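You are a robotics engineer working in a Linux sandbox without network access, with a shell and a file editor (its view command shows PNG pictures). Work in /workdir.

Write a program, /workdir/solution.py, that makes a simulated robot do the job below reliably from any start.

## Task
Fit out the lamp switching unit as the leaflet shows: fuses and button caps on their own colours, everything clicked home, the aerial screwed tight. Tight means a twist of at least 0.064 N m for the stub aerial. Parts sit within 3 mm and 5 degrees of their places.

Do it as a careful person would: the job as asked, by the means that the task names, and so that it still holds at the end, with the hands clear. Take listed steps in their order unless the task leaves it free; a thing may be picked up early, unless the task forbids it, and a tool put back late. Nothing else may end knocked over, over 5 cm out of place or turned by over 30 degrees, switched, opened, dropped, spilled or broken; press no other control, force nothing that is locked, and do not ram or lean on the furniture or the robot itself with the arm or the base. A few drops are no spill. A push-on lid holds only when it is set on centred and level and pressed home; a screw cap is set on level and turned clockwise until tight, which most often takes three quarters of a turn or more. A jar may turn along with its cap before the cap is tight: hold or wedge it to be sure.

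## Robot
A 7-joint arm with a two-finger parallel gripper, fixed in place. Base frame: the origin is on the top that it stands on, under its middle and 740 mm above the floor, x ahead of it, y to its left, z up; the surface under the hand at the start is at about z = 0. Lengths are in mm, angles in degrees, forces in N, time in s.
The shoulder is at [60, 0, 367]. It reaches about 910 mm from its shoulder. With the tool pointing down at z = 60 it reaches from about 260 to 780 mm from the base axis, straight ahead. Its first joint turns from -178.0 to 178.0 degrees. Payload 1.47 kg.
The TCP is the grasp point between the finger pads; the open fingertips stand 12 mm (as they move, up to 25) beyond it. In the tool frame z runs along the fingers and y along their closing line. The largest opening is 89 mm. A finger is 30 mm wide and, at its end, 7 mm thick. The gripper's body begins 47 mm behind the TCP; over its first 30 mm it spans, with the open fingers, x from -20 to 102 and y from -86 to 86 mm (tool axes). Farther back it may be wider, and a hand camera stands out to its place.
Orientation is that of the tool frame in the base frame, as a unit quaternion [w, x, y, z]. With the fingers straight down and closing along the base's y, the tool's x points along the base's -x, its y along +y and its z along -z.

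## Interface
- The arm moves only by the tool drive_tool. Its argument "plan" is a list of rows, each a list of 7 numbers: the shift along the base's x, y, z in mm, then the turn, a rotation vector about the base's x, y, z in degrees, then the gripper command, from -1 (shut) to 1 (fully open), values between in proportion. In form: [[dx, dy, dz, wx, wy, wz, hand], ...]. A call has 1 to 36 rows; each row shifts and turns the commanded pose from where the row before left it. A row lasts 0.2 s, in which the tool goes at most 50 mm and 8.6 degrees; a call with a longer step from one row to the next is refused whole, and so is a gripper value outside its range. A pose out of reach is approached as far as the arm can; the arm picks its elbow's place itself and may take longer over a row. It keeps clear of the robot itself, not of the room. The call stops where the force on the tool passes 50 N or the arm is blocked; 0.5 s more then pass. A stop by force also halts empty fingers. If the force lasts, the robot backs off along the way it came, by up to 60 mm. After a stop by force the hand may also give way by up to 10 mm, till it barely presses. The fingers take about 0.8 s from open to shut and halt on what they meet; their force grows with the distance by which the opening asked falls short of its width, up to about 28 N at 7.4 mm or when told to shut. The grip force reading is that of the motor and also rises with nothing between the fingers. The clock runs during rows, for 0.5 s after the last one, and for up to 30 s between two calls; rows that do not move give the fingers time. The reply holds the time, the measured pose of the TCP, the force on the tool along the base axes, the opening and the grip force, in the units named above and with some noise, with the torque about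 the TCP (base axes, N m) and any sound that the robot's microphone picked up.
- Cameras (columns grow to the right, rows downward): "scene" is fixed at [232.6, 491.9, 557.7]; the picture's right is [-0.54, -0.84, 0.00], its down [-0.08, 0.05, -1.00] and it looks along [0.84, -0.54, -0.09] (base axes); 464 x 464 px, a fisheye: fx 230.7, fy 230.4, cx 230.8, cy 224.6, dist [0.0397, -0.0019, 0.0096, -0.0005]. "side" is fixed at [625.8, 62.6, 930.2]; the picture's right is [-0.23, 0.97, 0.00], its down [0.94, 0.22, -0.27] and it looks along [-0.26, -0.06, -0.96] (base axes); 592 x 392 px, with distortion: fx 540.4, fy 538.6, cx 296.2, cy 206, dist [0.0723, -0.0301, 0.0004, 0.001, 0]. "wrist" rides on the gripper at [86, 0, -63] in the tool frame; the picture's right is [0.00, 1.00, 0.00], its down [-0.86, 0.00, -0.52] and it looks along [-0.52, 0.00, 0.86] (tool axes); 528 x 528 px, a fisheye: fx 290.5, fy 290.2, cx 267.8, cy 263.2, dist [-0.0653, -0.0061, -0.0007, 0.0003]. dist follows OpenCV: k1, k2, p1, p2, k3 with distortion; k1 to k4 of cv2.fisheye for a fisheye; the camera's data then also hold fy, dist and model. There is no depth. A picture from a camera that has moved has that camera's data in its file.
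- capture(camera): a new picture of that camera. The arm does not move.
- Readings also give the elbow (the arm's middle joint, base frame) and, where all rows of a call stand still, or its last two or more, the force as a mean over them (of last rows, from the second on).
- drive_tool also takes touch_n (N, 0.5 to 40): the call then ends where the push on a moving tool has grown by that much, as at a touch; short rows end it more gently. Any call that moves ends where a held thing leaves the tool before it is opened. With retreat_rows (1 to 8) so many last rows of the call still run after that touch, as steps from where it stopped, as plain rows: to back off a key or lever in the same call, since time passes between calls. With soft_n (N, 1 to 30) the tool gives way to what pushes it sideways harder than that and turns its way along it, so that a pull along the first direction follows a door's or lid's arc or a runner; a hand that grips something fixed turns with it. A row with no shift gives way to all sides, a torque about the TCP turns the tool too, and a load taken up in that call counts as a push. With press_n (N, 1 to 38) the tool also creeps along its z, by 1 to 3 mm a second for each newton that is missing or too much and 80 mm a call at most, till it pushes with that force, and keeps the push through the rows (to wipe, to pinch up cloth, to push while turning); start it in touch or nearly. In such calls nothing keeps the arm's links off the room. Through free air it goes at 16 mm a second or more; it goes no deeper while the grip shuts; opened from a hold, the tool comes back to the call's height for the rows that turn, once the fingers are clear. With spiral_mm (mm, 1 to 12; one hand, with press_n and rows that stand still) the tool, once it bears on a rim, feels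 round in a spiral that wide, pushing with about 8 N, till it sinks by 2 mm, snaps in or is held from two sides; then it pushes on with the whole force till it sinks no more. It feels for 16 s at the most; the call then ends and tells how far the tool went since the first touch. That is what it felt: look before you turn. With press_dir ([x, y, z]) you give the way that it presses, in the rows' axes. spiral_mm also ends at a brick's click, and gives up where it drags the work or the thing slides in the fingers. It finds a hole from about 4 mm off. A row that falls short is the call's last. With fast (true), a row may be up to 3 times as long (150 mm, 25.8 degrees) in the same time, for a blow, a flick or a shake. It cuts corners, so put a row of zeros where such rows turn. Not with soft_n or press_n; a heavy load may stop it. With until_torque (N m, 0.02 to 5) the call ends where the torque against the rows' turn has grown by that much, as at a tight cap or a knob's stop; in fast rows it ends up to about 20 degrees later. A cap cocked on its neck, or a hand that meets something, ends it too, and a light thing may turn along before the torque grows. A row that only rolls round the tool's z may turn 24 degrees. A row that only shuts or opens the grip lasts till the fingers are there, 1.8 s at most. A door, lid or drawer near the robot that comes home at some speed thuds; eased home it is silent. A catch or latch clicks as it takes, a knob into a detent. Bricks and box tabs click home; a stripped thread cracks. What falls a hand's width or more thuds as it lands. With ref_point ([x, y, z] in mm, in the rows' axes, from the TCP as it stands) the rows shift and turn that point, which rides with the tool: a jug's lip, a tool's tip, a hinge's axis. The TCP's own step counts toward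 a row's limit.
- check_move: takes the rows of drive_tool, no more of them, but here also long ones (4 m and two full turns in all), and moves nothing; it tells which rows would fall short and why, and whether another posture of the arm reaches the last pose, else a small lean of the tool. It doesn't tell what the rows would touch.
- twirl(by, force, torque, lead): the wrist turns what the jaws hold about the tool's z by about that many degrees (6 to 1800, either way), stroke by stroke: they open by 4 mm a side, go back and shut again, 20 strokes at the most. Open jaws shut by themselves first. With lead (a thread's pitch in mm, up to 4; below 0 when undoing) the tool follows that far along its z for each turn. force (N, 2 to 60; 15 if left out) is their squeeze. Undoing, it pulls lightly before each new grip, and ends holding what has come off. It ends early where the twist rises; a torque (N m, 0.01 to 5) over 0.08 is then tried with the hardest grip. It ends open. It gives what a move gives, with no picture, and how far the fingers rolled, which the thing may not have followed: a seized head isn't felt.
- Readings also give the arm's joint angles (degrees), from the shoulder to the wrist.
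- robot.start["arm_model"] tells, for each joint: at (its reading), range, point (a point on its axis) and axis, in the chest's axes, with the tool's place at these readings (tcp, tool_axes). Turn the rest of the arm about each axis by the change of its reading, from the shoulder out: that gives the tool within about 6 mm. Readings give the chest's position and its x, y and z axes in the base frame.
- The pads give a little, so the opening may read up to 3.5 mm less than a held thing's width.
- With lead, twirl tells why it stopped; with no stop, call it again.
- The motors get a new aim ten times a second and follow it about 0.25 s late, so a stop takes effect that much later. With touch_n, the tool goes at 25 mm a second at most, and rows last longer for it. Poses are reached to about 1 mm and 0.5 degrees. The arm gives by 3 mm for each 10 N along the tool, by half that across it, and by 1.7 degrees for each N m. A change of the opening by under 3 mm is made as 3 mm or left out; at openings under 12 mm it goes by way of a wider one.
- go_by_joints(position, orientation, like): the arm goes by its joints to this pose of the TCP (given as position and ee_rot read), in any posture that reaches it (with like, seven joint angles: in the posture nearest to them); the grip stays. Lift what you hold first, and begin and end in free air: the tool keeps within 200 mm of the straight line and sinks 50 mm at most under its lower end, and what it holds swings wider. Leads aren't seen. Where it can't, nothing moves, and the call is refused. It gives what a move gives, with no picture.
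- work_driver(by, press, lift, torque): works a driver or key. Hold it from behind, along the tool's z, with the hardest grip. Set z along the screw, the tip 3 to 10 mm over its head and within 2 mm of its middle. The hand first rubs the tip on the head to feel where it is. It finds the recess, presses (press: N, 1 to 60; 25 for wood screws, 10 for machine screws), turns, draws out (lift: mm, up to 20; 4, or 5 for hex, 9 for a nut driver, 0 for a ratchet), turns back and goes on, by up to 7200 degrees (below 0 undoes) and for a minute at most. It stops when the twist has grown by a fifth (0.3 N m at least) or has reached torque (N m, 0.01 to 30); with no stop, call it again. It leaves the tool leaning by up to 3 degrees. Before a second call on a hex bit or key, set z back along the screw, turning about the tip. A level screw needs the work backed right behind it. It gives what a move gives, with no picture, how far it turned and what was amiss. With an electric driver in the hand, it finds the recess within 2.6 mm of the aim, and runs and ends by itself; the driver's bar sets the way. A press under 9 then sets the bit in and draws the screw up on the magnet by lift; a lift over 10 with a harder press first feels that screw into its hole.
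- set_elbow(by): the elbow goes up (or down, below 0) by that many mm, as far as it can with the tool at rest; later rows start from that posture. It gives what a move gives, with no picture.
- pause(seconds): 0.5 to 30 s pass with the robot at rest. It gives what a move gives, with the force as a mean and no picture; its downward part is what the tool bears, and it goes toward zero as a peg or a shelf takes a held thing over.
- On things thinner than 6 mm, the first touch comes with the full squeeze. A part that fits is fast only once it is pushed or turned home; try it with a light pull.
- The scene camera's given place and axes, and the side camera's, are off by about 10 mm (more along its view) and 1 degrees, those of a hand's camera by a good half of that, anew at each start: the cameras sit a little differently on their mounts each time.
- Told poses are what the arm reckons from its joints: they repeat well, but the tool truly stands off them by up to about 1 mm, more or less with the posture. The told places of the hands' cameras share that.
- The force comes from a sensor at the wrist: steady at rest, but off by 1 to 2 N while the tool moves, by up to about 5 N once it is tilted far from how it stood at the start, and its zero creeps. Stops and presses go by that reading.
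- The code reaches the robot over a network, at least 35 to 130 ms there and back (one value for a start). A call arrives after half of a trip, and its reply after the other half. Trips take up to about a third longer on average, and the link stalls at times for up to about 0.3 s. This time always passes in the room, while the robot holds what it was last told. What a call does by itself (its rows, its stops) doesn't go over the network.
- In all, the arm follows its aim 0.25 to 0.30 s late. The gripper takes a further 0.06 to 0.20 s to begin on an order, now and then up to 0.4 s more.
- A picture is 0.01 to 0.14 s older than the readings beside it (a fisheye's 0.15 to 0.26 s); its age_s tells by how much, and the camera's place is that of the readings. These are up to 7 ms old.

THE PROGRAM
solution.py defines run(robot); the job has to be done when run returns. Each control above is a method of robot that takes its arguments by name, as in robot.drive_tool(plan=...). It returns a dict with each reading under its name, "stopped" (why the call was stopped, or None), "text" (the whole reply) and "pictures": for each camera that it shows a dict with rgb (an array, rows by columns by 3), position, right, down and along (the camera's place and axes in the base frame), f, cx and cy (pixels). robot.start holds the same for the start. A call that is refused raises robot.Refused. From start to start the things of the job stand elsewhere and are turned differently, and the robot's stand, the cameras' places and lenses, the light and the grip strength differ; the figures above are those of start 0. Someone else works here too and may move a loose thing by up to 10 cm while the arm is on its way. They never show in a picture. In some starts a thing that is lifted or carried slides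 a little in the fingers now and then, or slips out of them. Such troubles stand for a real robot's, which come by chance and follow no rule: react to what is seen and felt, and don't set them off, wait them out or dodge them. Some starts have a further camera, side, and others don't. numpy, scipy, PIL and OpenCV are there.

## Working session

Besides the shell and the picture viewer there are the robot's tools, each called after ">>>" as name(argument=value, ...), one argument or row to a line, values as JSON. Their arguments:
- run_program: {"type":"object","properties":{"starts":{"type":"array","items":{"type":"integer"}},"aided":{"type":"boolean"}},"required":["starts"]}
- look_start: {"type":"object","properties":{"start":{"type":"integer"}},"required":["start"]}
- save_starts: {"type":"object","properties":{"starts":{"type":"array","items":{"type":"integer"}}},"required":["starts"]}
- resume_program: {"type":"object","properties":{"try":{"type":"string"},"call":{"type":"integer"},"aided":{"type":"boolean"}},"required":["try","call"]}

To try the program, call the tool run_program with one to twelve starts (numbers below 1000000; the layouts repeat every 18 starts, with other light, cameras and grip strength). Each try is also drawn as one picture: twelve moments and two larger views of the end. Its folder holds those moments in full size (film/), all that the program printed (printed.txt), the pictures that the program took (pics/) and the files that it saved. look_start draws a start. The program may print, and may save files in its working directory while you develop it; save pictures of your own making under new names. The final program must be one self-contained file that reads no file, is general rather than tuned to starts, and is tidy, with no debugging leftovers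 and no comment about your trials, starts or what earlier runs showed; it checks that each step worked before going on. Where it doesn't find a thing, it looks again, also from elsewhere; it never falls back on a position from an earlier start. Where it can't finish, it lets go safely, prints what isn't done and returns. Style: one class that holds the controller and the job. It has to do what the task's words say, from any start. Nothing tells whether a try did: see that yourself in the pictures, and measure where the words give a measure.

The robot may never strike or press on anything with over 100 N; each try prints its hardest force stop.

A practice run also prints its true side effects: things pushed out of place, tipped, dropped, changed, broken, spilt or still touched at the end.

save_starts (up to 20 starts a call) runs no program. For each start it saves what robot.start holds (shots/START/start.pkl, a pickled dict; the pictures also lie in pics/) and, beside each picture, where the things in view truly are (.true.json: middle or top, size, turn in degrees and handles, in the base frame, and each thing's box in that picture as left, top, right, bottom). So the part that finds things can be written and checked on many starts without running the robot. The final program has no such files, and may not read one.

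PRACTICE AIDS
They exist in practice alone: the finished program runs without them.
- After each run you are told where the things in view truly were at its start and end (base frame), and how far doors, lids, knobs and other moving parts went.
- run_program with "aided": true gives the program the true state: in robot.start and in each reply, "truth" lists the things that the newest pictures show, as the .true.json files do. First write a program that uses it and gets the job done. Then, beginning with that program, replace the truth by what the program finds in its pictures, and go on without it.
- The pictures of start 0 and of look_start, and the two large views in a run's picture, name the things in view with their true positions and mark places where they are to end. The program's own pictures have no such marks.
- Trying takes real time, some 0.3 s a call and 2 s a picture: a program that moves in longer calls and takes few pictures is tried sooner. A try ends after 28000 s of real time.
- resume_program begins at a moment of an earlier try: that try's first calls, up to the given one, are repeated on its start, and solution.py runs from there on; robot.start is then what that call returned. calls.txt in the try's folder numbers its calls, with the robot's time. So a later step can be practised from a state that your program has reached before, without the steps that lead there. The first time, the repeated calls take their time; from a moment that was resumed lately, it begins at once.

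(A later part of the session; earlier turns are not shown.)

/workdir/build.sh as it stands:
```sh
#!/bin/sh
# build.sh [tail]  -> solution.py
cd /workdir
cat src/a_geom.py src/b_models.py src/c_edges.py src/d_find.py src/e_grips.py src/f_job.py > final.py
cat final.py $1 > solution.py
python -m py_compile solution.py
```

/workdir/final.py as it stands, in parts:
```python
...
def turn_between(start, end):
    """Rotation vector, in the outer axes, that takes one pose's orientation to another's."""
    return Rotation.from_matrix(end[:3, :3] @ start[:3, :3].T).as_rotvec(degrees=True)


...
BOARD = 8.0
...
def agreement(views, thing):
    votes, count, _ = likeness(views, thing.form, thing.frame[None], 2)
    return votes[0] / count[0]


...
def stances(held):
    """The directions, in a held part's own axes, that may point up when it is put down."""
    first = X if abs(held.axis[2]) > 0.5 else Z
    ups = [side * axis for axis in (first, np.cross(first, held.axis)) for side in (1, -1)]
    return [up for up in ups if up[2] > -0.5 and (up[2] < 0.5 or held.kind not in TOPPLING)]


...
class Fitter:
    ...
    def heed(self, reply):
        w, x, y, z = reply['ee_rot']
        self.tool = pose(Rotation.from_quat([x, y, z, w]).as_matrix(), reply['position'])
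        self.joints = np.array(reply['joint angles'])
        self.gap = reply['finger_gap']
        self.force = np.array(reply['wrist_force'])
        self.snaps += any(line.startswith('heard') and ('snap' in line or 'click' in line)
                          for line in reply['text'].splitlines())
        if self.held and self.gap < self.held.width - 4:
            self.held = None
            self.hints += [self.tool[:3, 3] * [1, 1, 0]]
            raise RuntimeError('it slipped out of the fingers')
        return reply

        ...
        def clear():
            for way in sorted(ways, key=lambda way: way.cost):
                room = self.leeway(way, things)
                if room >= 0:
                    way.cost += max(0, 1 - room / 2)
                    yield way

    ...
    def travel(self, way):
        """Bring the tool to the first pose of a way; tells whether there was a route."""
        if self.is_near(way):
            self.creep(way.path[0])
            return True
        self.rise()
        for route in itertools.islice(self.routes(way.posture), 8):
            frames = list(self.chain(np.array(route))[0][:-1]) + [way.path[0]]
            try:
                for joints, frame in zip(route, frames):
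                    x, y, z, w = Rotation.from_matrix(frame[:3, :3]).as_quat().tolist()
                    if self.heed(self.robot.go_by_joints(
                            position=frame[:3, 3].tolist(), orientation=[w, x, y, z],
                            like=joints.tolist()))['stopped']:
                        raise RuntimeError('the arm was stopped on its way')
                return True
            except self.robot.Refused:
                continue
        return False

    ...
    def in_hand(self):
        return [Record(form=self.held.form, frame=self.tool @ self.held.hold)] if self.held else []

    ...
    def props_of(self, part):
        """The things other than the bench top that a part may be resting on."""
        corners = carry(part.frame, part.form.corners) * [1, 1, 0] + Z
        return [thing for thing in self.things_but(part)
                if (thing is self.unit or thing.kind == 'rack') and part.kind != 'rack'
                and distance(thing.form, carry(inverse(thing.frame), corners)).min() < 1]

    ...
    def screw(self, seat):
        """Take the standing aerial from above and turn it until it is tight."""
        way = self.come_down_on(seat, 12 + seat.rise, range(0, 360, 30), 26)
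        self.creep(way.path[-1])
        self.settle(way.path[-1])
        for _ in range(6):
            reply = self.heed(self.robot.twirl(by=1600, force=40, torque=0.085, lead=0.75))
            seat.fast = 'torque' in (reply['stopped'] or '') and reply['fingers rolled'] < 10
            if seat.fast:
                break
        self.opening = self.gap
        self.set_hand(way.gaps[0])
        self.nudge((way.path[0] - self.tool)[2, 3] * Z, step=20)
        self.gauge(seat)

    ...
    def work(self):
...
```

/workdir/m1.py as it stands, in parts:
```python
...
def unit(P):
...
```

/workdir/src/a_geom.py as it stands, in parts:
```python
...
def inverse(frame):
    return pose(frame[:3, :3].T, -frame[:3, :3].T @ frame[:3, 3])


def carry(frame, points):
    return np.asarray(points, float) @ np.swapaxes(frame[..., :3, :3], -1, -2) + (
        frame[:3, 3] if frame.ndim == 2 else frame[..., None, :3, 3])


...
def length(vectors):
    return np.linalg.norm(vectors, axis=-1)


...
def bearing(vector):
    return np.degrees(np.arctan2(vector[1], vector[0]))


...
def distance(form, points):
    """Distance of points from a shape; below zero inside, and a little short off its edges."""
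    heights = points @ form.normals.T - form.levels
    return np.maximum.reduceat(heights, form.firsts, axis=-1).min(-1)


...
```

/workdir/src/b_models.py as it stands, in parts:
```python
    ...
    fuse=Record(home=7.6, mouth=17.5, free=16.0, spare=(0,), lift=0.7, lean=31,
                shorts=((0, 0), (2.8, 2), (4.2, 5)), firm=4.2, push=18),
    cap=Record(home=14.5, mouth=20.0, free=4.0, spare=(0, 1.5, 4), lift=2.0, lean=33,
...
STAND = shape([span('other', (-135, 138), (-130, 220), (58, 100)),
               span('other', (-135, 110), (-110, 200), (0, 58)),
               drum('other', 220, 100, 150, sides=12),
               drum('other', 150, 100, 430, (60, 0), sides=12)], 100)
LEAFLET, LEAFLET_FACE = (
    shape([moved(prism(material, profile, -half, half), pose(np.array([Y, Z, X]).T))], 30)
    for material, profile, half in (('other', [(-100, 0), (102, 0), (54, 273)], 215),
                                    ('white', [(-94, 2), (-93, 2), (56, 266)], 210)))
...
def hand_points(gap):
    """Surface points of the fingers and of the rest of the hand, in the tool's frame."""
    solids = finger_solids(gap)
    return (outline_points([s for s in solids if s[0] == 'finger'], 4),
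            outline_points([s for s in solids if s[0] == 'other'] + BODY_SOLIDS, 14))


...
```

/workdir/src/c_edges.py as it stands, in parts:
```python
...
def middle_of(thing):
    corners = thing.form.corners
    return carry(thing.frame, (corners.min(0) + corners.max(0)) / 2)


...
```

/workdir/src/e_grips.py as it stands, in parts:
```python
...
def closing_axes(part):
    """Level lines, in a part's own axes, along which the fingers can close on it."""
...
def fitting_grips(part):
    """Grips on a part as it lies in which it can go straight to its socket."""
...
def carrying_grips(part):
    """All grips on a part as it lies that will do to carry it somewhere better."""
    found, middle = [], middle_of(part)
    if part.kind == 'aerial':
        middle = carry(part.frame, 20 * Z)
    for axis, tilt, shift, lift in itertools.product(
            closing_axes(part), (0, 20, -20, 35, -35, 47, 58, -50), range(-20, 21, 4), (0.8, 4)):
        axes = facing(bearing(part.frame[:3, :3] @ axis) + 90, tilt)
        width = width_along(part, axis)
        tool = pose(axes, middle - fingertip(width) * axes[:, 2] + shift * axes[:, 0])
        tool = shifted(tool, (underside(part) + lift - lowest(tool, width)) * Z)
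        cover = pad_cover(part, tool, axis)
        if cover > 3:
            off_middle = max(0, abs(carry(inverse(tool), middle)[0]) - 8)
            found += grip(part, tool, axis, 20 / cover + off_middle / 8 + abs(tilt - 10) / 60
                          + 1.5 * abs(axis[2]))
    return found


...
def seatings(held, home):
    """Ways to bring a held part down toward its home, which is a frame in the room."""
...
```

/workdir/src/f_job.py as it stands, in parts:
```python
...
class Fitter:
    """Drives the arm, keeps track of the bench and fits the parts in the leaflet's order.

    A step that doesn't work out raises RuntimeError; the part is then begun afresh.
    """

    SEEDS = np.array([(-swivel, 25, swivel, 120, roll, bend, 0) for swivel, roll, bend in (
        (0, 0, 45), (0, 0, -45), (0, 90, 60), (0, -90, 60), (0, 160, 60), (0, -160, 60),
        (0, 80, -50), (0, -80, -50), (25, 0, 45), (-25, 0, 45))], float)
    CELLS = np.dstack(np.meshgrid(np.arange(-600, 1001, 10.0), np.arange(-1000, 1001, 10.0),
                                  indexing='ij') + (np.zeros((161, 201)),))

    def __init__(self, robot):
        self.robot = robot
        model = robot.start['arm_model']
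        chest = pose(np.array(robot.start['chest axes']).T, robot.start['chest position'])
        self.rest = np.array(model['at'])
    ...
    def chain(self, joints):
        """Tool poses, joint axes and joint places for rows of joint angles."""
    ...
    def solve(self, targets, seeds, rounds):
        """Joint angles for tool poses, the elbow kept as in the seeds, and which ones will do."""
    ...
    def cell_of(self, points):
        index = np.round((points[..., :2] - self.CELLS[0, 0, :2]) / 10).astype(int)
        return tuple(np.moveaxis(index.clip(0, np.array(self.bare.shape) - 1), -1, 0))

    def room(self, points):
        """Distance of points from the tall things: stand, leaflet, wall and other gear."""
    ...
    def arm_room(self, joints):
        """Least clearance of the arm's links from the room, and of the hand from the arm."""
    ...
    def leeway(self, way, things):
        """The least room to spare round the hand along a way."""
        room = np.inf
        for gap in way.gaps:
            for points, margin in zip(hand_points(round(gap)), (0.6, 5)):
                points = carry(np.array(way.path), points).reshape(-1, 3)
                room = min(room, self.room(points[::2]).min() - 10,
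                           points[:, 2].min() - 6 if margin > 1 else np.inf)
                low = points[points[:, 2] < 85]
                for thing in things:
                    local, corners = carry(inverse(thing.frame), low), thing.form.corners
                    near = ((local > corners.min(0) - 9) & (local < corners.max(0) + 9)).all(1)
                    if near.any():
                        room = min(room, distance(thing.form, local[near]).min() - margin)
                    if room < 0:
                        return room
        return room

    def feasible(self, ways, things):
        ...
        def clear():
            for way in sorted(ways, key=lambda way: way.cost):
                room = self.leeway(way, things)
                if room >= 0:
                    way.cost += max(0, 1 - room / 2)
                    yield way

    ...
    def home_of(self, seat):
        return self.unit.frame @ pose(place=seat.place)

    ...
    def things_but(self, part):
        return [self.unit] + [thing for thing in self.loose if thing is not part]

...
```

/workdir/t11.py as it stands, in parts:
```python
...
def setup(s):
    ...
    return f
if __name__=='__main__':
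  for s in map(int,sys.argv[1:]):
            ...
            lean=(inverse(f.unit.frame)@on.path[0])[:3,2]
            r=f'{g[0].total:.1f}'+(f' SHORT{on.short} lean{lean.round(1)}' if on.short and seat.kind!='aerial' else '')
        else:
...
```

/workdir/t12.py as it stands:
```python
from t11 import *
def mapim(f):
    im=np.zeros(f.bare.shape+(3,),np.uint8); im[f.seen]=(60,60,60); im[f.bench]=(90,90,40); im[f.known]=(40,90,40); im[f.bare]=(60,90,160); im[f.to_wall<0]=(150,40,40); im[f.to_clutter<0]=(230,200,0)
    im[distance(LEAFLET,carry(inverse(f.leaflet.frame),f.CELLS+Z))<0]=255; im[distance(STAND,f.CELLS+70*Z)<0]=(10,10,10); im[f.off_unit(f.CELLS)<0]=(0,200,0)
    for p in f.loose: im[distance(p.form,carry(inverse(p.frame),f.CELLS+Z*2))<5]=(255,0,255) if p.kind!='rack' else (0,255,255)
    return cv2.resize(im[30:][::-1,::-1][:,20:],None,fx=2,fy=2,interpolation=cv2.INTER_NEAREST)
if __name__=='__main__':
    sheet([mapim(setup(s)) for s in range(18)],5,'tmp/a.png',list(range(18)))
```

View /workdir/tmp/a.png

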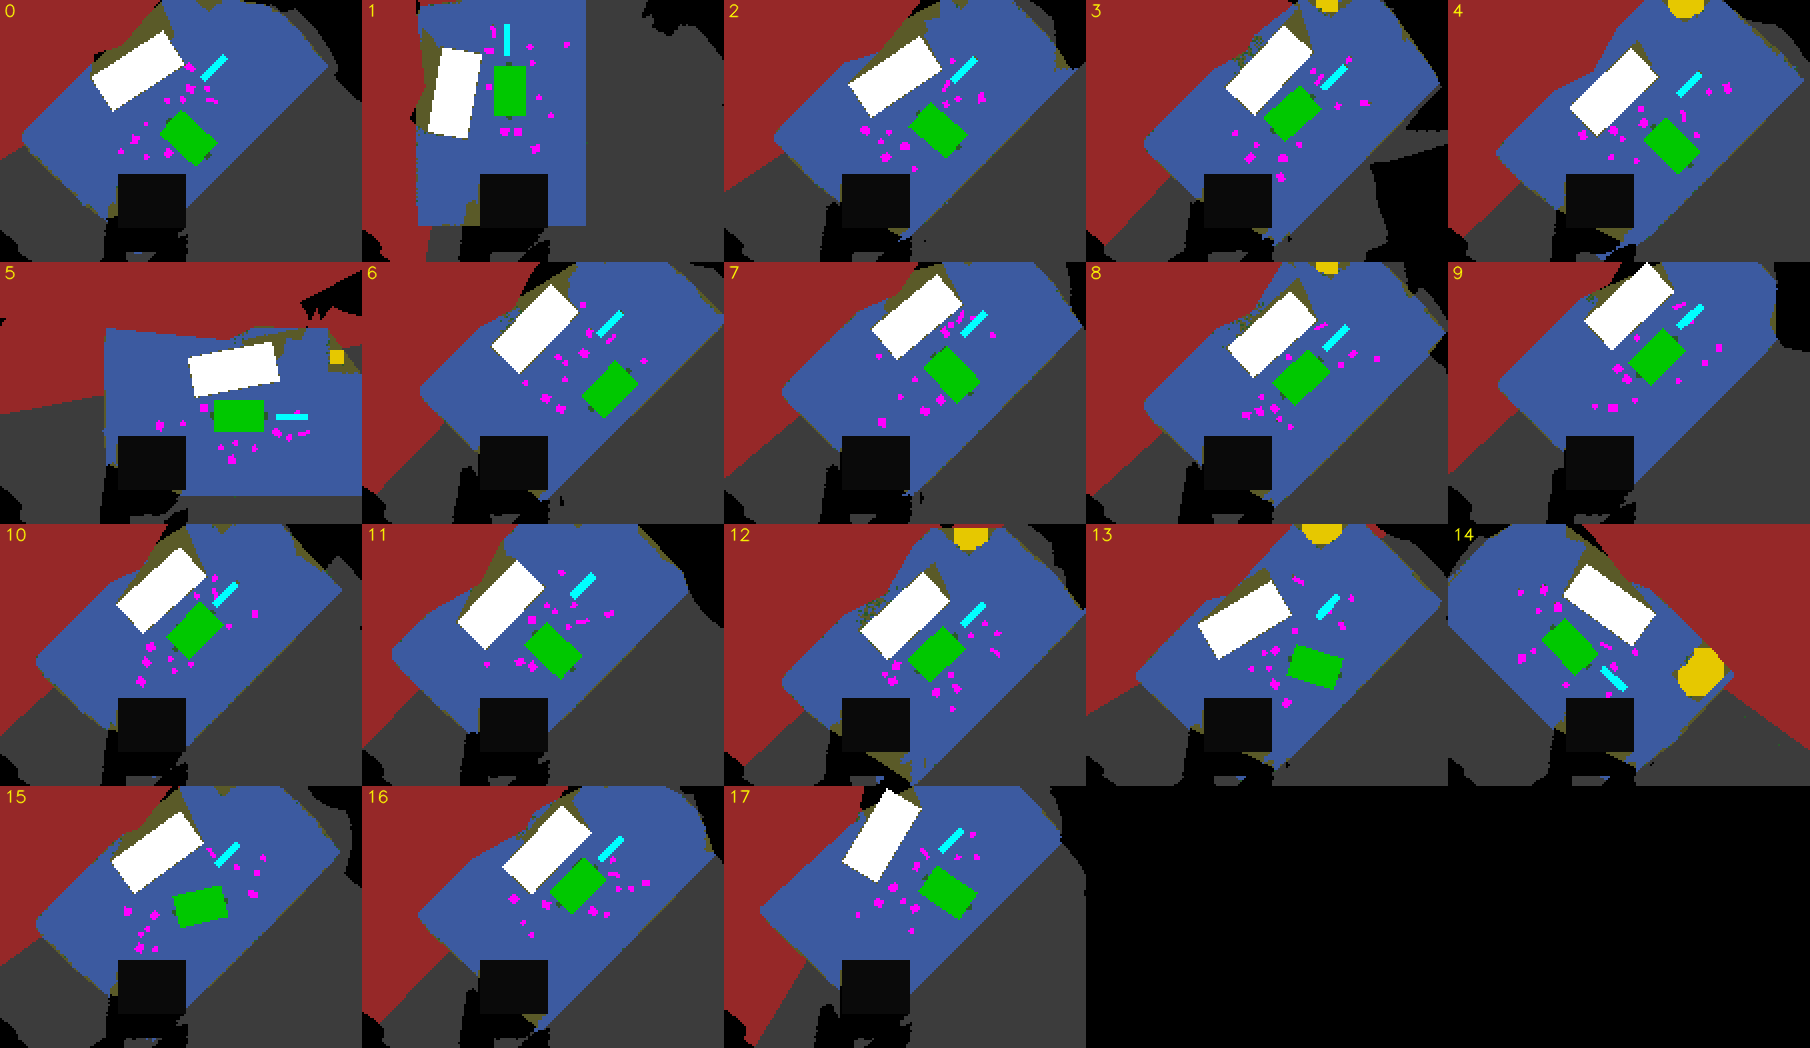

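```bash
cd /workdir && export OMP_NUM_THREADS=1; (timeout 560 python t11.py 2 3 4 5 6 7 8 9 > tmp/o1 2>&1 &  timeout 560 python t11.py 10 11 12 13 14 15 16 17 > tmp/o2 2>&1; wait); cat tmp/o1 tmp/o2 | sed 's/ \[[0-4]s\]//g; s/\. */ /g' | sed 's/  */ /g'
```

```text
2 fusp STAGE(0) [ 509 -366 ] c1 2 tilt0 ->[ 180 -380 ] 7 2 | fusr STAGE(0) [ 483 -306 ] c1 3 tilt0 ->[ 180 -380 ] 7 2 | fusy STAGE(0) [ 697 -336 ] c2 7 tilt0 ->[ 180 -380 ] 7 2 | capb 4 2 | capw 3 4 | capo 2 9 | relb STAGE(0) [353 97 ] c2 0 tilt0 ->[ 180 -380 ] 2 8 | relb STAGE(0) [274 -98 ] c2 6 tilt0 ->[ 180 -380 ] 2 8 | relb 4 6 | radr 2 3 | aerb 2 5
3 fusp STAGE(0) [ 706 -506 ] c5 7 tilt47 ->[ 260 -350 ] 4 3 | fusr 4 6 | fusy STAGE(0) [ 474 -454 ] c1 5 tilt0 ->[ 260 -350 ] 6 9 | capb 3 1 | capw 2 3 | capo 3 6 | relb STAGE(0) [ 117 -169 ] c3 6 tilt-35 ->[ 320 -340 ] 4 3 | relb STAGE(0) [214 -16 ] c2 9 tilt-20 ->[ 320 -340 ] 3 6 | relb 5 0 | radr 5 2 | aerb STAGE(0) [ 606 -360 ] c1 1 tilt0 ->[ 320 -340 ] 3 4
4 fusp 5 1 SHORT2 8 lean[-0 -0 6 -0 8] | fusr 6 2 SHORT2 8 lean[ 0 -0 5 -0 9] | fusy 6 4 SHORT2 8 lean[ 0 -0 6 -0 8] | capb 3 3 | capw 4 6 | capo 3 9 | relb 3 1 | relb STAGE(0) [ 388 -175 ] c1 3 tilt0 ->[ 60 -330 ] 3 1 | relb STAGE(0) [329 131 ] c6 4 tilt-20 ->[ 60 -330 ] 2 2 | radr 6 5 | aerb 3 3
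5 fusp 4 0 | fusr STAGE(0) [ 247 -684 ] c5 4 tilt0 ->[ -80 -370 ] 5 6 | fusy STAGE(0) [ 73 -466 ] c1 4 tilt0 ->[ -80 -370 ] 6 1 | capb 2 6 | capw 1 8 | capo 4 0 | relb 5 8 | relb STAGE(0) [187 5 ] c2 1 tilt-35 ->[ -80 -370 ] 3 7 | relb 4 4 | radr 2 4 | aerb 2 6
6 fusp 4 9 | fusr NO CARRY at [ 789 -301 3 ] | fusy STAGE(0) [ 528 -176 ] c1 5 tilt0 ->[ 160 -350 ] 6 4 | capb 2 0 | capw 2 3 | capo 1 9 | relb 3 7 | relb 4 0 | relb 4 0 | radr 3 5 | aerb STAGE(0) [ 617 -441 ] c1 2 tilt0 ->[ 160 -350 ] 3 5
7 fusp 4 1 | fusr STAGE(0) [ 723 -440 ] c4 3 tilt35 ->[ 220 -370 ] 4 6 | fusy STAGE(0) [ 690 -329 ] c2 0 tilt0 ->[ 220 -370 ] 4 2 | capb 1 9 | capw 3 6 | capo 2 7 | relb 3 3 | relb STAGE(0) [203 14 ] c2 7 tilt-20 ->[ 220 -370 ] 4 4 | relb 3 2 | radr 6 0 | aerb STAGE(0) [ 730 -380 ] c1 2 tilt20 ->[ 220 -370 ] 4 3
8 fusp 4 7 | fusr STAGE(0) [ 527 -209 ] c1 5 tilt0 ->[ 270 -340 ] 4 8 | fusy 4 8 | capb 3 2 | capw 3 4 | capo 3 6 | relb STAGE(0) [257 -64 ] c2 3 tilt-20 ->[ 270 -340 ] 3 5 | relb 4 4 | relb 4 9 | radr 2 6 | aerb NO CARRY at [ 682 -369 6 ]
9 fusp STAGE(0) [ 500 -484 ] c1 8 tilt0 ->[ 340 -280 ] 6 8 | fusr STAGE(0) [ 711 -407 ] c6 5 tilt35 ->[ 340 -280 ] 5 0 | fusy 5 3 | capb 2 8 | capw 1 8 | capo 3 5 | relb 3 4 | relb 3 9 | relb 4 7 | radr 7 1 | aerb STAGE(0) [ 784 -353 ] c2 7 tilt35 ->[ 340 -280 ] 4 1
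10 fusp 5 2 | fusr STAGE(0) [ 643 -177 ] c2 7 tilt20 ->[ 350 -280 ] 5 5 | fusy STAGE(0) [ 735 -269 ] c5 6 tilt20 ->[ 350 -280 ] 4 9 | capb 3 2 | capw 3 6 | capo 2 8 | relb STAGE(0) [217 99 ] c2 3 tilt-20 ->[ 350 -280 ] 4 3 | relb 4 2 | relb 4 7 | radr 3 6 | aerb 3 3
11 fusp 5 1 | fusr 4 4 | fusy 4 5 | capb 2 0 | capw 1 9 | capo 2 7 | relb STAGE(0) [294 -47 ] c2 6 tilt0 ->[ 280 -340 ] 5 6 | relb 4 0 | relb STAGE(0) [525 -46 ] c1 2 tilt0 ->[ 280 -340 ] 5 2 | radr 2 9 | aerb STAGE(0) [ 517 -301 ] c1 7 tilt0 ->[ 280 -340 ] 5 0
12 fusp STAGE(0) [ 506 -498 ] c1 6 tilt0 ->[ 260 -420 ] 4 5 | fusr 5 2 | fusy STAGE(0) [ 458 -560 ] c1 2 tilt0 ->[ 270 -410 ] 4 2 | capb 2 0 | capw 4 1 | capo 1 9 | relb 5 5 | relb 4 5 | relb STAGE(0) [296 -58 ] c2 3 tilt0 ->[ 270 -410 ] 3 3 | radr 2 2 | aerb 2 5
13 fusp STAGE(0) [ 471 -240 ] c1 4 tilt0 ->[ 110 -380 ] 5 7 | fusr 3 6 | fusy STAGE(0) [ 634 -525 ] c4 1 tilt20 ->[ 110 -380 ] 4 6 | capb 3 2 | capw 2 2 | capo 2 9 | relb 5 2 | relb 4 0 | relb 9 3 | radr 2 2 | aerb STAGE(0) [ 720 -257 ] c2 2 tilt20 ->[ 440 -390 ] 2 9
14 fusp 5 2 | fusr NO CARRY at [153 -0 3 ] | fusy STAGE(0) [ 364 -133 ] c2 8 tilt20 ->[300 320 ] 6 3 | capb 1 8 | capw 1 9 | capo 3 7 | relb 4 3 | relb 3 7 | relb STAGE(0) [588 257 ] c1 3 tilt0 ->[300 320 ] 6 1 | radr 5 5 | aerb 4 8
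15 fusp 3 5 | fusr STAGE(0) [ 574 -480 ] c1 7 tilt0 ->[ 270 -340 ] 7 3 | fusy STAGE(0) [ 646 -513 ] c4 1 tilt20 ->[ 270 -340 ] 4 9 | capb 3 2 | capw 5 0 | capo 3 5 | relb 4 7 | relb STAGE(0) [376 168 ] c1 6 tilt0 ->[ 270 -340 ] 3 1 | relb STAGE(0) [357 33 ] c2 1 tilt0 ->[ 270 -340 ] 3 1 | radr 3 4 | aerb 3 8
16 fusp STAGE(0) [ 491 -543 ] c1 8 tilt0 ->[ 280 -330 ] 4 7 | fusr 5 1 | fusy 3 9 | capb 2 7 | capw 1 5 | capo 3 6 | relb 4 6 | relb STAGE(0) [441 44 ] c1 9 tilt20 ->[ 280 -330 ] 6 0 | relb 3 9 | radr 6 7 | aerb 3 3
17 fusp STAGE(0) [ 761 -438 ] c4 3 tilt47 ->[ 270 -330 ] 4 5 | fusr STAGE(0) [ 649 -459 ] c2 0 tilt20 ->[ 270 -330 ] 5 8 | fusy 2 8 | capb 3 0 | capw 1 9 | capo 2 1 | relb 4 1 | relb 4 1 | relb 3 3 | radr 3 1 | aerb STAGE(0) [ 670 -198 ] c1 6 tilt0 ->[ 270 -330 ] 3 3
```

```bash
cd /workdir && cat > t13.py <<'EOF'
from t11 import *
def why(f,way,things):
    o={}
    for gap in way.gaps:
        for nm,points in zip(('fin','body'),hand_points(round(gap))):
            P=carry(np.array(way.path),points).reshape(-1,3); cell=f.cell_of(P)
            for k,v in (('stand',distance(STAND,P)),('leaf',distance(LEAFLET,carry(inverse(f.leaflet.frame),P))),('wall',f.to_wall[cell]-50*(P[:,2]>130)),('clut',np.maximum(f.to_clutter[cell],P[:,2]-115))):
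                if v.min()<12: o[nm+k]=round(min(o.get(nm+k,99),v.min()))
            for t in things:
                d=distance(t.form,carry(inverse(t.frame),P[P[:,2]<85])).min(initial=99)
                if d<(0.6 if nm=='fin' else 5): o[nm+getattr(t,'kind','unit')]=round(d,1)
    return {k:float(v) for k,v in o.items()}
def ik(f,way):
    firsts, lasts = (np.repeat([way.path[end]], len(f.SEEDS), 0) for end in (0, -1))
    seeds=f.SEEDS.copy(); seeds[:, 0] += bearing((firsts[:, :3, 3] - 200 * firsts[:, :3, 2] - f.pivots[0]).T)
    a,g=f.solve(firsts,seeds,28); b,h=f.solve(lasts,a,10)
    e=length((f.chain(b)[0]-lasts)[:,:3,3]); e0=length((f.chain(a)[0]-firsts)[:,:3,3]); r=np.minimum(f.arm_room(a),f.arm_room(b)); k=np.argmax(r-50*(e+e0))
    return f'ok{(g&h).sum()} err{e0[k]:.0f},{e[k]:.0f} room{r[k]:.0f} q{b[k].round()}'
def ang(T): return f'head{bearing(np.cross(T[:3,1],-Z)):.0f} tilt{np.degrees(np.arctan2(T[2,0],-T[2,2])):.0f}'
if __name__=='__main__':
  for s,k,c in ((6,'fuse','red'),(8,'aerial','brass'),(14,'fuse','red')):
    f=setup(s); part=[p for p in f.loose if (p.kind,p.colour)==(k,c)][0]; th=f.things_but(part); seen=set()
    print(s,'part in leaflet frame',carry(inverse(f.leaflet.frame),middle_of(part)))
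    for w in sorted(carrying_grips(part),key=lambda w:w.cost):
        a=ang(w.path[-1])
        if a in seen: continue
        seen.add(a); y=why(f,w,th)
        if min(y.values(),default=0)>-25: print('  ',a,y,ik(f,w))
  f=setup(4); part=[p for p in f.loose if p.kind=='fuse'][0]; w=fitting_grips(part)[0]
  for seat in f.seats[:3]:
    for v in seatings(w.held,f.home_of(seat))[::3]: print(ang(v.path[-1]),why(f,v,f.things_but(part)),ik(f,v))
EOF
OMP_NUM_THREADS=1 python t13.py
```

```text
6 part in leaflet frame [253.72 -89.22   2.56]
   head17 tilt0 {'finleaf': 11.0, 'bodyleaf': -11.0} ok0 err368,261 room-60 q[-24.  92.  20.  33. -20.  90. -42.]
   head17 tilt20 {'finleaf': 7.0, 'bodyleaf': -8.0} ok0 err0,55 room70 q[-12.  74. -22.  56.  48.  46. -65.]
   head-163 tilt0 {'finleaf': 5.0, 'bodyleaf': -11.0} ok0 err159,100 room56 q[ -36.   89.   51.   33.  -54. -282.  146.]
   head17 tilt35 {'finleaf': 4.0, 'bodyleaf': 2.0} ok7 err0,0 room81 q[-27.  79.  -0.  49.  45.  34. -78.]
   head17 tilt-20 {'finleaf': 8.0, 'bodyleaf': -8.0} ok0 err387,124 room21 q[-27.  84.  31.  33. -36.  78. -28.]
   head17 tilt47 {'finleaf': 4.0, 'bodyleaf': 5.0} ok6 err0,0 room59 q[ -28.   77.   -0.   55.   73.   33. -104.]
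   head-163 tilt-20 {'finleaf': 7.0, 'bodyleaf': -8.0} ok0 err0,25 room70 q[-26.  86.   1.  33.  16.  49. 128.]
   head-163 tilt20 {'finleaf': 8.0, 'bodyleaf': -8.0} ok0 err117,383 room88 q[ -30.   94.  -98.   33.   87. -259.  157.]
   head17 tilt58 {'finleaf': 3.0, 'bodyleaf': 9.0} ok6 err0,0 room35 q[ -30.   77.   -0.   57.   93.   39. -123.]
   head17 tilt-35 {'finleaf': 8.0, 'bodyleaf': -8.0} ok0 err420,151 room14 q[-23.  83.  24.  33. -32.  85. -26.]
   head-163 tilt-35 {'finleaf': 4.0, 'bodyleaf': 2.0} ok7 err0,0 room81 q[-39.  81.  25.  52.   9.  28. 116.]
   head-73 tilt0 {'bodyleaf': 2.0} ok0 err366,191 room-48 q[-18.  86. -19.  33.  20.  87.  52.]
   head-163 tilt35 {'finleaf': 8.0, 'bodyleaf': -8.0} ok0 err456,178 room-24 q[  14.   66.  -59.   75. -115.  -38.  -77.]
   head-163 tilt-50 {'finleaf': 4.0, 'bodyleaf': 6.0, 'bodyradio': -2.8} ok8 err0,0 room53 q[-29.  77.  -0.  56.  79.  34.  70.]
   head17 tilt-50 {'finleaf': 10.0, 'bodyleaf': -3.0} ok0 err456,165 room16 q[-19.  80.  13.  33. -26.  88. -25.]
   head-163 tilt47 {'finleaf': 9.0, 'bodyleaf': -4.0} ok0 err527,246 room-58 q[  -2.   89.  -58.   33. -136.  -74.  -37.]
   head107 tilt0 {'finleaf': 10.0, 'bodyleaf': -20.0} ok0 err134,127 room58 q[ -19.   81.   -9.   33.    9. -280. -130.]
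   head-163 tilt58 {'finleaf': 12.0, 'bodyleaf': 0.0} ok0 err499,183 room-17 q[-15.  78.   9.  39. -26.  87. 149.]
   head-73 tilt20 {'bodyleaf': -23.0} ok0 err22,61 room24 q[-18.  75.  -2.  51. -18.  49.  66.]
   head-73 tilt-20 {'finleaf': 9.0} ok0 err400,143 room-1 q[-14.  45.  -4.  98.  62.   3.  -3.]
   head107 tilt20 {'finleaf': 9.0, 'bodyleaf': 10.0} ok0 err123,422 room98 q[-216.  272.   45.   33.  148. -265. -132.]
   head-73 tilt-35 {'finleaf': 12.0} ok0 err385,123 room61 q[-24.  79. -17.  35.  31.  79.  35.]
   head107 tilt35 {'finleaf': 12.0} ok0 err142,452 room-107 q[ -12.   91.  107.   33.  -87. -251. -157.]
   head107 tilt47 {} ok0 err466,171 room-2 q[ -18.   64.  -21.   65.   33.   67. -157.]
   head-73 tilt-50 {} ok0 err493,166 room-12 q[-26.  71. -12.  51.  29.  77.  29.]
   head107 tilt58 {} ok0 err508,194 room-17 q[ -22.   67.  -18.   60.   32.   76. -159.]
8 part in leaflet frame [ 206.52 -134.13    5.99]
   head-63 tilt0 {'bodyleaf': 9.0} ok0 err22,40 room94 q[-31.  74.   0.  44.   0.  62.  31.]
   head-63 tilt20 {'bodyleaf': 3.0} ok9 err0,0 room57 q[-29.  67.   0.  68. -22.  30.  51.]
   head-63 tilt-20 {} ok0 err331,72 room70 q[-48.  83.  42.  38. -31.  78.  35.]
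   head-63 tilt35 {'bodyleaf': -6.0} ok7 err0,0 room39 q[-46.  68.  25.  75. -88.  34.  96.]
   head117 tilt0 {'bodyleaf': 9.0} ok0 err14,42 room106 q[-205.  250.   27.   33.  155. -265. -155.]
   head117 tilt20 {} ok0 err126,304 room-76 q[ -29.   97.   78.   33.  -70. -255. -161.]
   head-63 tilt-35 {} ok0 err311,149 room66 q[-34.  84. -11.  33.  20.  90.  21.]
   head-63 tilt47 {'bodyleaf': -14.0} ok5 err0,0 room22 q[ -44.   67.   25.   80. -112.   39.  119.]
   head-63 tilt58 {'bodyleaf': -21.0} ok0 err0,0 room5 q[ -43.   67.   25.   84. -128.   49.  134.]
   head117 tilt35 {} ok0 err402,134 room-12 q[ -18.   61.  -28.   72.   31.   64. -167.]
   head117 tilt-20 {'bodyleaf': 3.0} ok5 err0,0 room57 q[ -29.   67.    0.   68.  -22.   30. -129.]
   head-63 tilt-50 {} ok0 err339,284 room-35 q[-39.  94.  -3.  33.  14. 104.  24.]
   head117 tilt47 {} ok0 err357,381 room-91 q[ -35.  102.   24.   33.   -7. -252. -159.]
   head117 tilt58 {} ok0 err501,154 room7 q[ -50.   83.   40.   37.  -18. -267. -158.]
   head117 tilt-35 {'bodyleaf': -6.0} ok7 err0,0 room39 q[-46.  68.  25.  75. -88.  34. -84.]
   head117 tilt-50 {'bodyleaf': -16.0} ok8 err0,0 room18 q[ -44.   67.   25.   81. -117.   42.  -56.]
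14 part in leaflet frame [ 261.99 -361.99    2.56]
   head113 tilt35 {'finstand': -9.0, 'bodystand': -21.0} ok0 err0,0 room6 q[-26.  20.  -0. 171.  54.  28. 165.]
   head-67 tilt-35 {'finstand': -9.0, 'bodystand': -21.0} ok0 err0,0 room6 q[-26.  20.  -0. 171.  54.  28. -15.]
   head113 tilt47 {'finstand': -7.0, 'bodystand': -21.0} ok5 err0,0 room14 q[ -5.  32. -25. 160.  54.  50. 158.]
   head-67 tilt-50 {'finstand': -6.0, 'bodystand': -20.0} ok8 err0,0 room17 q[ -7.  35. -25. 158.  51.  53. -21.]
   head113 tilt58 {'finstand': -3.0, 'bodystand': -20.0} ok1 err0,0 room23 q[-11.  42. -25. 151.  47.  62. 159.]
   head23 tilt-20 {'finstand': -3.0, 'bodystand': -18.0} ok0 err0,0 room23 q[  15.   33.   -0.  153.  169.  -14. -177.]
   head23 tilt-35 {'finstand': 2.0, 'bodystand': 0.0} ok8 err0,0 room56 q[  16.   46.   -0.  138.  172.  -31. -179.]
   head-157 tilt35 {'finstand': 2.0, 'bodystand': -19.0} ok0 err0,0 room56 q[ 16.  46.  -0. 138. 172. -31.   1.]
   head23 tilt-50 {'finstand': 8.0, 'bodystand': 10.0, 'bodyrack': 0.4} ok8 err0,0 room53 q[ 14.  31.  -0. 154. -10.  45.   1.]
   head-157 tilt47 {'finstand': 7.0, 'bodystand': 9.0} ok0 err0,0 room59 q[  13.   28.   -0.  157.  -10.   42. -179.]
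   head-157 tilt58 {'finstand': 9.0, 'bodyrack': 4.5} ok1 err0,0 room35 q[  15.   37.   -0.  146.   -8.   54. -179.]
head-46 tilt-31 {'finunit': 0.4} ok8 err0,0 room85 q[-44.  40.   0. 113.   1.  58.   1.]
head134 tilt-31 {} ok1 err0,0 room61 q[ -43.   22.   -0.  150. -176.   23.   -1.]
head-46 tilt-31 {'finunit': 0.4} ok8 err0,0 room85 q[-51.  40.  -0. 113.  -3.  58.  -3.]
head134 tilt-31 {} ok7 err0,0 room44 q[ -86.   26.   25.  149. -179.   22.  -21.]
head-46 tilt-31 {'finunit': 0.4} ok8 err0,0 room84 q[-57.  41.  -0. 111.  -7.  59.  -6.]
head134 tilt-31 {} ok8 err0,0 room64 q[-64.  23.   0. 147. 156.  23.   7.]
```

```bash
cd /workdir && python - <<'EOF'
p='src/f_job.py'; s=open(p).read()
s=s.replace('''                room = min(room, self.room(points[::2]).min() - 10,
''','''                room = min(room, (self.room(points[::2]).min() - 3) / 6,
''')
s=s.replace("way.cost += max(0, 1 - room / 2)","way.cost += max(0, 2 - room)")
s=s.replace("(0, 80, -50), (0, -80, -50), (25, 0, 45), (-25, 0, 45))], float)","(0, 80, -50), (0, -80, -50), (25, 0, 45), (-25, 0, 45), (50, 0, 45), (-50, 0, 45))], float)")
open(p,'w').write(s)
p='src/e_grips.py'; s=open(p).read()
s=s.replace('''            closing_axes(part), (0, 20, -20, 35, -35, 47, 58, -50), range(-20, 21, 4), (0.8, 4)):''','''            closing_axes(part), range(-36, 61, 12), range(-20, 21, 4), (0.8, 4)):''')
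open(p,'w').write(s)
p='src/b_models.py'; s=open(p).read()
s=s.replace("shorts=((0, 0), (2.8, 2), (4.2, 5))","shorts=((0, 0), (2.8, 6), (4.2, 10))")
open(p,'w').write(s)
EOF
sed -i "s/f'{g\[0\].total:.1f}'+/f'ok'+/" t11.py
export OMP_NUM_THREADS=1; (timeout 560 python t11.py 0 1 2 3 4 5 6 7 8 > tmp/o1 2>&1 &  timeout 560 python t11.py 9 10 11 12 13 14 15 16 17 > tmp/o2 2>&1; wait); cat tmp/o1 tmp/o2 | sed 's/ \[[0-7]s\]//g; s/[a-z]* ok | //g; s/->\[[^]]*\]/->/g' | sed 's/  */ /g; s/STAGE(0) \[[^]]*\]//g'
```

```text
0 fusr  c1.5 tilt0 -> 7.6 | fusy  c1.5 tilt0 -> 7.6 | relb  c3.3 tilt-12 -> 3.9 | radr  c2.1 tilt12 -> 3.5 | aerb ok
1 fusr  c2.7 tilt0 -> 6.7 | relb  c2.0 tilt0 -> 3.9 | relb  c2.9 tilt-12 -> 3.7 | aerb ok
2 fusp  c1.2 tilt0 -> 7.9 | fusr  c1.3 tilt0 -> 8.8 | fusy  c2.4 tilt12 -> 7.8 | aerb ok
3 fusp  c5.7 tilt48 -> 4.4 | fusy  c1.5 tilt0 -> 7.8 | relb  c2.6 tilt-24 -> 5.2 | aerb  c1.0 tilt12 -> 3.4
4 relb  c1.3 tilt0 -> 3.1 | relb  c6.5 tilt-24 -> 2.2 | aerb ok
5 fusr  c5.9 tilt12 -> 6.8 | fusy  c1.4 tilt0 -> 7.9 | relb  c2.7 tilt-24 -> 3.7 | aerb ok
6 fusy  c1.5 tilt0 -> 6.4 | aerb  c1.1 tilt12 -> 3.5
7 fusr  c4.1 tilt24 -> 5.1 | fusy  c2.0 tilt0 -> 6.3 | relb  c2.4 tilt-24 -> 4.4 | aerb  c1.0 tilt12 -> 3.0
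8 fusr  c1.5 tilt0 -> 5.7 | relb  c3.0 tilt-12 -> 6.3 | aerb  c2.5 tilt12 -> 3.6
9 fusp  c1.8 tilt0 -> 6.9 | fusr  c6.7 tilt24 -> 6.9 | aerb  c3.0 tilt36 -> 4.1
10 fusr  c2.3 tilt12 -> 5.7 | fusy  c2.5 tilt12 -> 5.5 | relb  c3.2 tilt-12 -> 4.3 | aerb ok
11 relb  c2.6 tilt0 -> 5.6 | relb  c1.2 tilt0 -> 5.2 | aerb  c1.7 tilt0 -> 4.9
12 fusp  c1.6 tilt0 -> 5.5 | fusy  c1.2 tilt0 -> 4.3 | relb  c2.4 tilt0 -> 4.6 | aerb ok
13 fusp  c1.4 tilt0 -> 7.6 | fusy  c4.4 tilt24 -> 7.5 | aerb  c1.9 tilt12 -> 2.4
14 fusr  c9.6 tilt48 -> 7.5 | fusy  c2.8 tilt12 -> 8.2 | relb  c1.3 tilt0 -> 5.7 | aerb ok
15 fusr  c1.7 tilt0 -> 6.0 | fusy  c4.4 tilt24 -> 5.8 | relb  c1.7 tilt0 -> 5.9 | aerb ok
16 fusp  c1.8 tilt0 -> 5.7 | relb  c2.0 tilt24 -> 5.3 | aerb ok
17 fusp  c4.4 tilt48 -> 4.6 | fusr  c1.4 tilt12 -> 4.4 | aerb  c1.6 tilt0 -> 3.3
```

```bash
cd /workdir && cat > src/dev_tail.py <<'EOF'


# ======================= development tail: logging only
import pickle, time, traceback, copy
np.set_printoptions(precision=1, suppress=True, linewidth=200)
RESUME = None
STOP_AFTER = None
class Counted:
    def __init__(s, r): s.r, s.n, s.start, s.Refused, s.truth, s.t = r, 0, r.start, r.Refused, [], 0; s.shots = []
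    def __getattr__(s, name):
        def call(**k):
            s.n += 1
            try: o = getattr(s.r, name)(**k)
            except s.r.Refused as e:
                print(f'   #{s.n} REFUSED {name}', str(e)[:150]); raise
            s.t = o['time_s']
            if name == 'capture': s.truth = o.get('truth') or []
            odd = [l for l in o['text'].splitlines() if l.startswith(('heard', 'out of', 'stopped', 'fingers rolled', 'strokes')) and 'touch' not in l]
            if odd: print(f'   #{s.n} {name}', ' | '.join(odd)[:260])
            if name == 'go_by_joints' and abs(np.array(o['joint angles']) - k['like']).max() > 15: print(f'   #{s.n} POSTURE', np.array(k['like']), o['joint angles'])
            return o
        return call
def six(F): return np.r_[F[:3, 3], Rotation.from_matrix(F[:3, :3]).as_rotvec(degrees=True)]
def ang(T): return f'{T[:3,3].round()} h{bearing(np.cross(T[:3,1],-Z)):.0f} t{np.degrees(np.arctan2(T[2,0],-T[2,2])):.0f}'
def brief(p): return f'{p.colour[:3]}{p.kind[:3]}{middle_of(p).round(1)} up{p.frame[2,:3]} m{p.match:.2f} s{getattr(p,"support",0):.2f}'
_standing, _refine = standing_height, refine
class Dev(Fitter):
    def say(s, *a): print(f'#{s.robot.n} t{s.robot.t:.0f}/{time.time()-s.t0:.0f}', *a, flush=True)
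    def near_truth(s, place, r=25):
        return [(t['name'], t['centre'], t.get('yaw'), t.get('tilt')) for t in s.robot.truth if length(np.array(t['centre']) - place) < r and 'unit' not in t['name']]
    def photograph(s):
        v = super().photograph(); v.number = len(s.shots) + 1
        s.shots.append(dict(call=s.robot.n, tool=s.tool, gap=s.gap, truth=s.robot.truth, unit=s.unit and s.unit.frame, held=s.held and (s.held.kind, s.held.colour, s.held.hold),
                            rises=[x.rise for x in s.seats], mount=s.mount, balance=s.balance, leaflet=s.leaflet and s.leaflet.frame))
        pickle.dump(s.shots, open('shots.pkl', 'wb'))
        return v
    def study(s, views):
        s.say('survey', len(views), 'unit', six(s.unit.frame)[[0, 1, 5]], 'leaflet', six(s.leaflet.frame)[[0, 1, 5]])
        super().study(views)
        s.say('study', s.printed, 'mount', six(s.mount).round(2).tolist(), 'unit', six(s.unit.frame), 'leaflet', six(s.leaflet.frame)[[0, 1, 5]])
        print('     ', ' | '.join(brief(p) for p in s.loose))
    def advance(s, seat):
        st = {k: v for k, v in s.__dict__.items() if k not in ('robot', 'shots')}
        st['loose'] = [Record(**{k: v for k, v in p.__dict__.items() if k != 'views'}) for p in s.loose]
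        if s.save: pickle.dump(st, open(f'state_{s.robot.n}.pkl', 'wb'))
        super().advance(seat)
        if STOP_AFTER and STOP_AFTER(s, seat): raise SystemExit
    def search(s):
        n = len(s.hints); super().search(); s.say('search', 'hint' if n else 'sweep', f'pic{len(s.shots)}', ang(s.tool))
    def take_stock(s, views, wanted=None):
        f = super().take_stock(views, wanted)
        if len(views) == 1: print(f'      pic{len(s.shots)} stock:', ' | '.join(brief(p) for p in f))
        return f
    def find(s, seat):
        p = super().find(seat); s.say('FOUND', brief(p), 'propped' * bool(s.props_of(p)), s.near_truth(middle_of(p))); return p
    def pick(s, part, way):
        s.say(f'pick pic{len(s.shots)}', brief(part), 'direct' if way.held.chances else 'CARRY', ang(way.path[-1]), f'gap{way.gaps[0]:.0f} q', s.joints.round())
        planned = way.held.hold
        super().pick(part, way)
        print('      gap', s.gap, 'hold-planned', six(s.held.hold @ inverse(planned))[3:], s.held.hold[:3, 3] - planned[:3, 3])
    def put_down(s, seat):
        super().put_down(seat); s.say('put down', brief(s.loose[-1]))
    def sees_unit(s, view, about=BOARD * Z):
        a = s.unit.frame; ok = super().sees_unit(view, about)
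        print(f'      pic{len(s.shots)} unit', ok, f'sup{s.last_support[0]:.2f} agree{agreement([view], s.unit):.2f}', carry(inverse(a) @ s.unit.frame, about) - about, f'{six(inverse(a) @ s.unit.frame)[5]:.2f}')
        return ok
    def follow_unit(s):
        super().follow_unit(); s.say('follow unit', six(s.unit.frame)[[0, 1, 5]])
    def slipped(s, view):
        part, = s.in_hand(); a = part.frame
        sup = refine([view], part, [s.unit], [1.5, 0.3, 1.5, 0.5, 4, 0.5], (6, 3, 2, 2), s.tool[:3, :3])
        r = super().slipped(view)
        print(f'      inhand sup{sup:.2f} show{showing(view, part, [s.unit]):.2f} foot', (part.frame - a)[:3, 3] @ s.tool[:3, :3], 'turn', turn_between(a, part.frame) @ s.tool[:3, :3], r, 'mid', middle_of(s.in_hand()[0]), s.near_truth(middle_of(part), 14))
        return r
    def bear_down(s, limit):
        tr = []; z0 = s.tool[:3, 3]
        try:
            for load in super().bear_down(limit):
                tr.append(f'{z0[2]-s.tool[2,3]:.1f}:{load:.1f}'); yield load
        finally:
            ax = s.unit.frame[:3, :3]; print('      push', ' '.join(tr), 'side', ((s.tool[:3, 3] - z0) @ ax)[:2], 'F', ((s.force - s.zero) @ ax)[:2])
    def insert(s, seat, way):
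        s.say('insert', seat.colour, seat.kind, ang(way.path[2]), 'lean', (inverse(s.unit.frame) @ way.path[2])[:2, 2], 'short', way.short, 'q', s.joints.round())
        super().insert(seat, way)
    def press(s, seat):
        s.say('PRESS', seat.colour, seat.kind); super().press(seat)
    def gauge(s, seat, view=None):
        try: super().gauge(seat, view)
        finally: s.say(f'gauge pic{len(s.shots)}', seat.colour, seat.kind, 'rise', seat.rise and round(seat.rise, 1), 'fast', seat.fast, s.scores, s.near_truth(s.home_of(seat)[:3, 3] + 15 * Z, 22))
def refine(*a, **k):
    r = _refine(*a, **k); Dev.last_support[0] = r; return r
_showing = showing
def showing(view, part, others):
    r = _showing(view, part, others); Dev.scores.append(f'{Dev.last_support[0]:.2f}*{r:.2f}'); return r
def standing_height(*a):
    Dev.scores.clear(); return _standing(*a)
Dev.last_support, Dev.scores = [0], []
def run(robot):
    r = Counted(robot)
    if RESUME:
        f = Dev.__new__(Dev); f.__dict__.update(pickle.load(open(RESUME, 'rb'))); f.robot = r; r.n = int(RESUME.split('_')[-1][:-4]); f.heed(robot.start)
        f.survey = lambda: None; f.study = lambda v: None
    else: f = Dev(r)
    f.t0, f.shots, f.save = time.time(), [], True
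    if RESUME:
        f.save = False
    try: f.work()
    except SystemExit: pass
    except Exception: print(traceback.format_exc())
    f.say('END', [(x.kind[0], x.rise and round(x.rise, 1)) for x in f.seats])
EOF
./build.sh src/dev_tail.py
```

```text
(no output)
```

>>> run_program(
  starts=[0],
  aided=true,
)

```text
start 0: the program ran to its end; ended at 8 s after 3 calls; force stops 0; side effects: none; picture: runs/026_start0/film.png
truly, at the start (base frame, mm): lamp switching unit middle [313.0, -137.0, 11.0], turned 47.0 degrees; relay middle [238.0, -36.0, 11.0], turned -134.0 degrees; relay middle [305.0, 128.0, 11.0], turned 77.0 degrees; relay middle [560.0, -147.0, 11.0], turned -13.0 degrees; purple fuse middle [510.0, -110.0, 3.0], turned -44.0 degrees; red fuse middle [564.0, -232.0, 3.0], turned 79.0 degrees; yellow fuse middle [504.0, -34.0, 3.0], turned 89.0 degrees; blue button cap middle [384.0, 74.0, 7.0], turned 19.0 degrees; white button cap middle [220.0, 73.0, 7.0], turned -3.0 degrees; orange button cap middle [248.0, 200.0, 7.0], turned -37.0 degrees; radio board middle [665.0, -149.0, 6.0], turned -42.0 degrees; stub aerial middle [502.0, -254.0, 6.0], turned -106.0 degrees; leaflet middle [649.0, 115.0, 133.0], turned -57.0 degrees
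truly, at the end (base frame, mm): lamp switching unit middle [313.0, -137.0, 11.0], turned 47.0 degrees; relay middle [238.0, -36.0, 11.0], turned -134.0 degrees; relay middle [305.0, 128.0, 11.0], turned 77.0 degrees; relay middle [560.0, -147.0, 11.0], turned -13.0 degrees; purple fuse middle [510.0, -110.0, 3.0], turned -44.0 degrees; red fuse middle [564.0, -232.0, 3.0], turned 79.0 degrees; yellow fuse middle [504.0, -34.0, 3.0], turned 89.0 degrees; blue button cap middle [384.0, 74.0, 7.0], turned 19.0 degrees; white button cap middle [220.0, 73.0, 7.0], turned -3.0 degrees; orange button cap middle [248.0, 200.0, 7.0], turned -37.0 degrees; radio board middle [665.0, -149.0, 6.0], turned -42.0 degrees; stub aerial middle [502.0, -254.0, 6.0], turned -106.0 degrees
Traceback (most recent call last):
  File "solution.py", line 1887, in run
    try: f.work()
         ~~~~~~^^
  File "solution.py", line 1766, in work
    self.study(self.survey())
               ~~~~~~~~~~~^^
  File "solution.py", line 1292, in survey
    views.append(self.photograph())
                 ~~~~~~~~~~~~~~~^^
  File "solution.py", line 1812, in photograph
    v = super().photograph(); v.number = len(s.shots) + 1
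  File "solution.py", line 1255, in photograph
    picture = self.heed(self.robot.capture(camera='wrist'))['pictures']['wrist']
                        ~~~~~~~~~~~~~~~~~~^^^^^^^^^^^^^^^^
  File "solution.py", line 1796, in call
    s.t = o['time_s']
          ~^^^^^^^^^^
KeyError: 'time_s'

#3 t8/8 END []
```

```bash
cd /workdir && sed -i "s/picture = self.heed(self.robot.capture(camera='wrist'))\['pictures'\]/picture = self.robot.capture(camera='wrist')['pictures']/" src/f_job.py && sed -i "s/s.t = o\['time_s'\]/s.t = o.get('time_s', s.t)\n            if name == 'capture' and s.n < 5: print(o['text'], list(o))/" src/dev_tail.py && ./build.sh src/dev_tail.py; wc -l final.py
```

```text
1780 final.py
```

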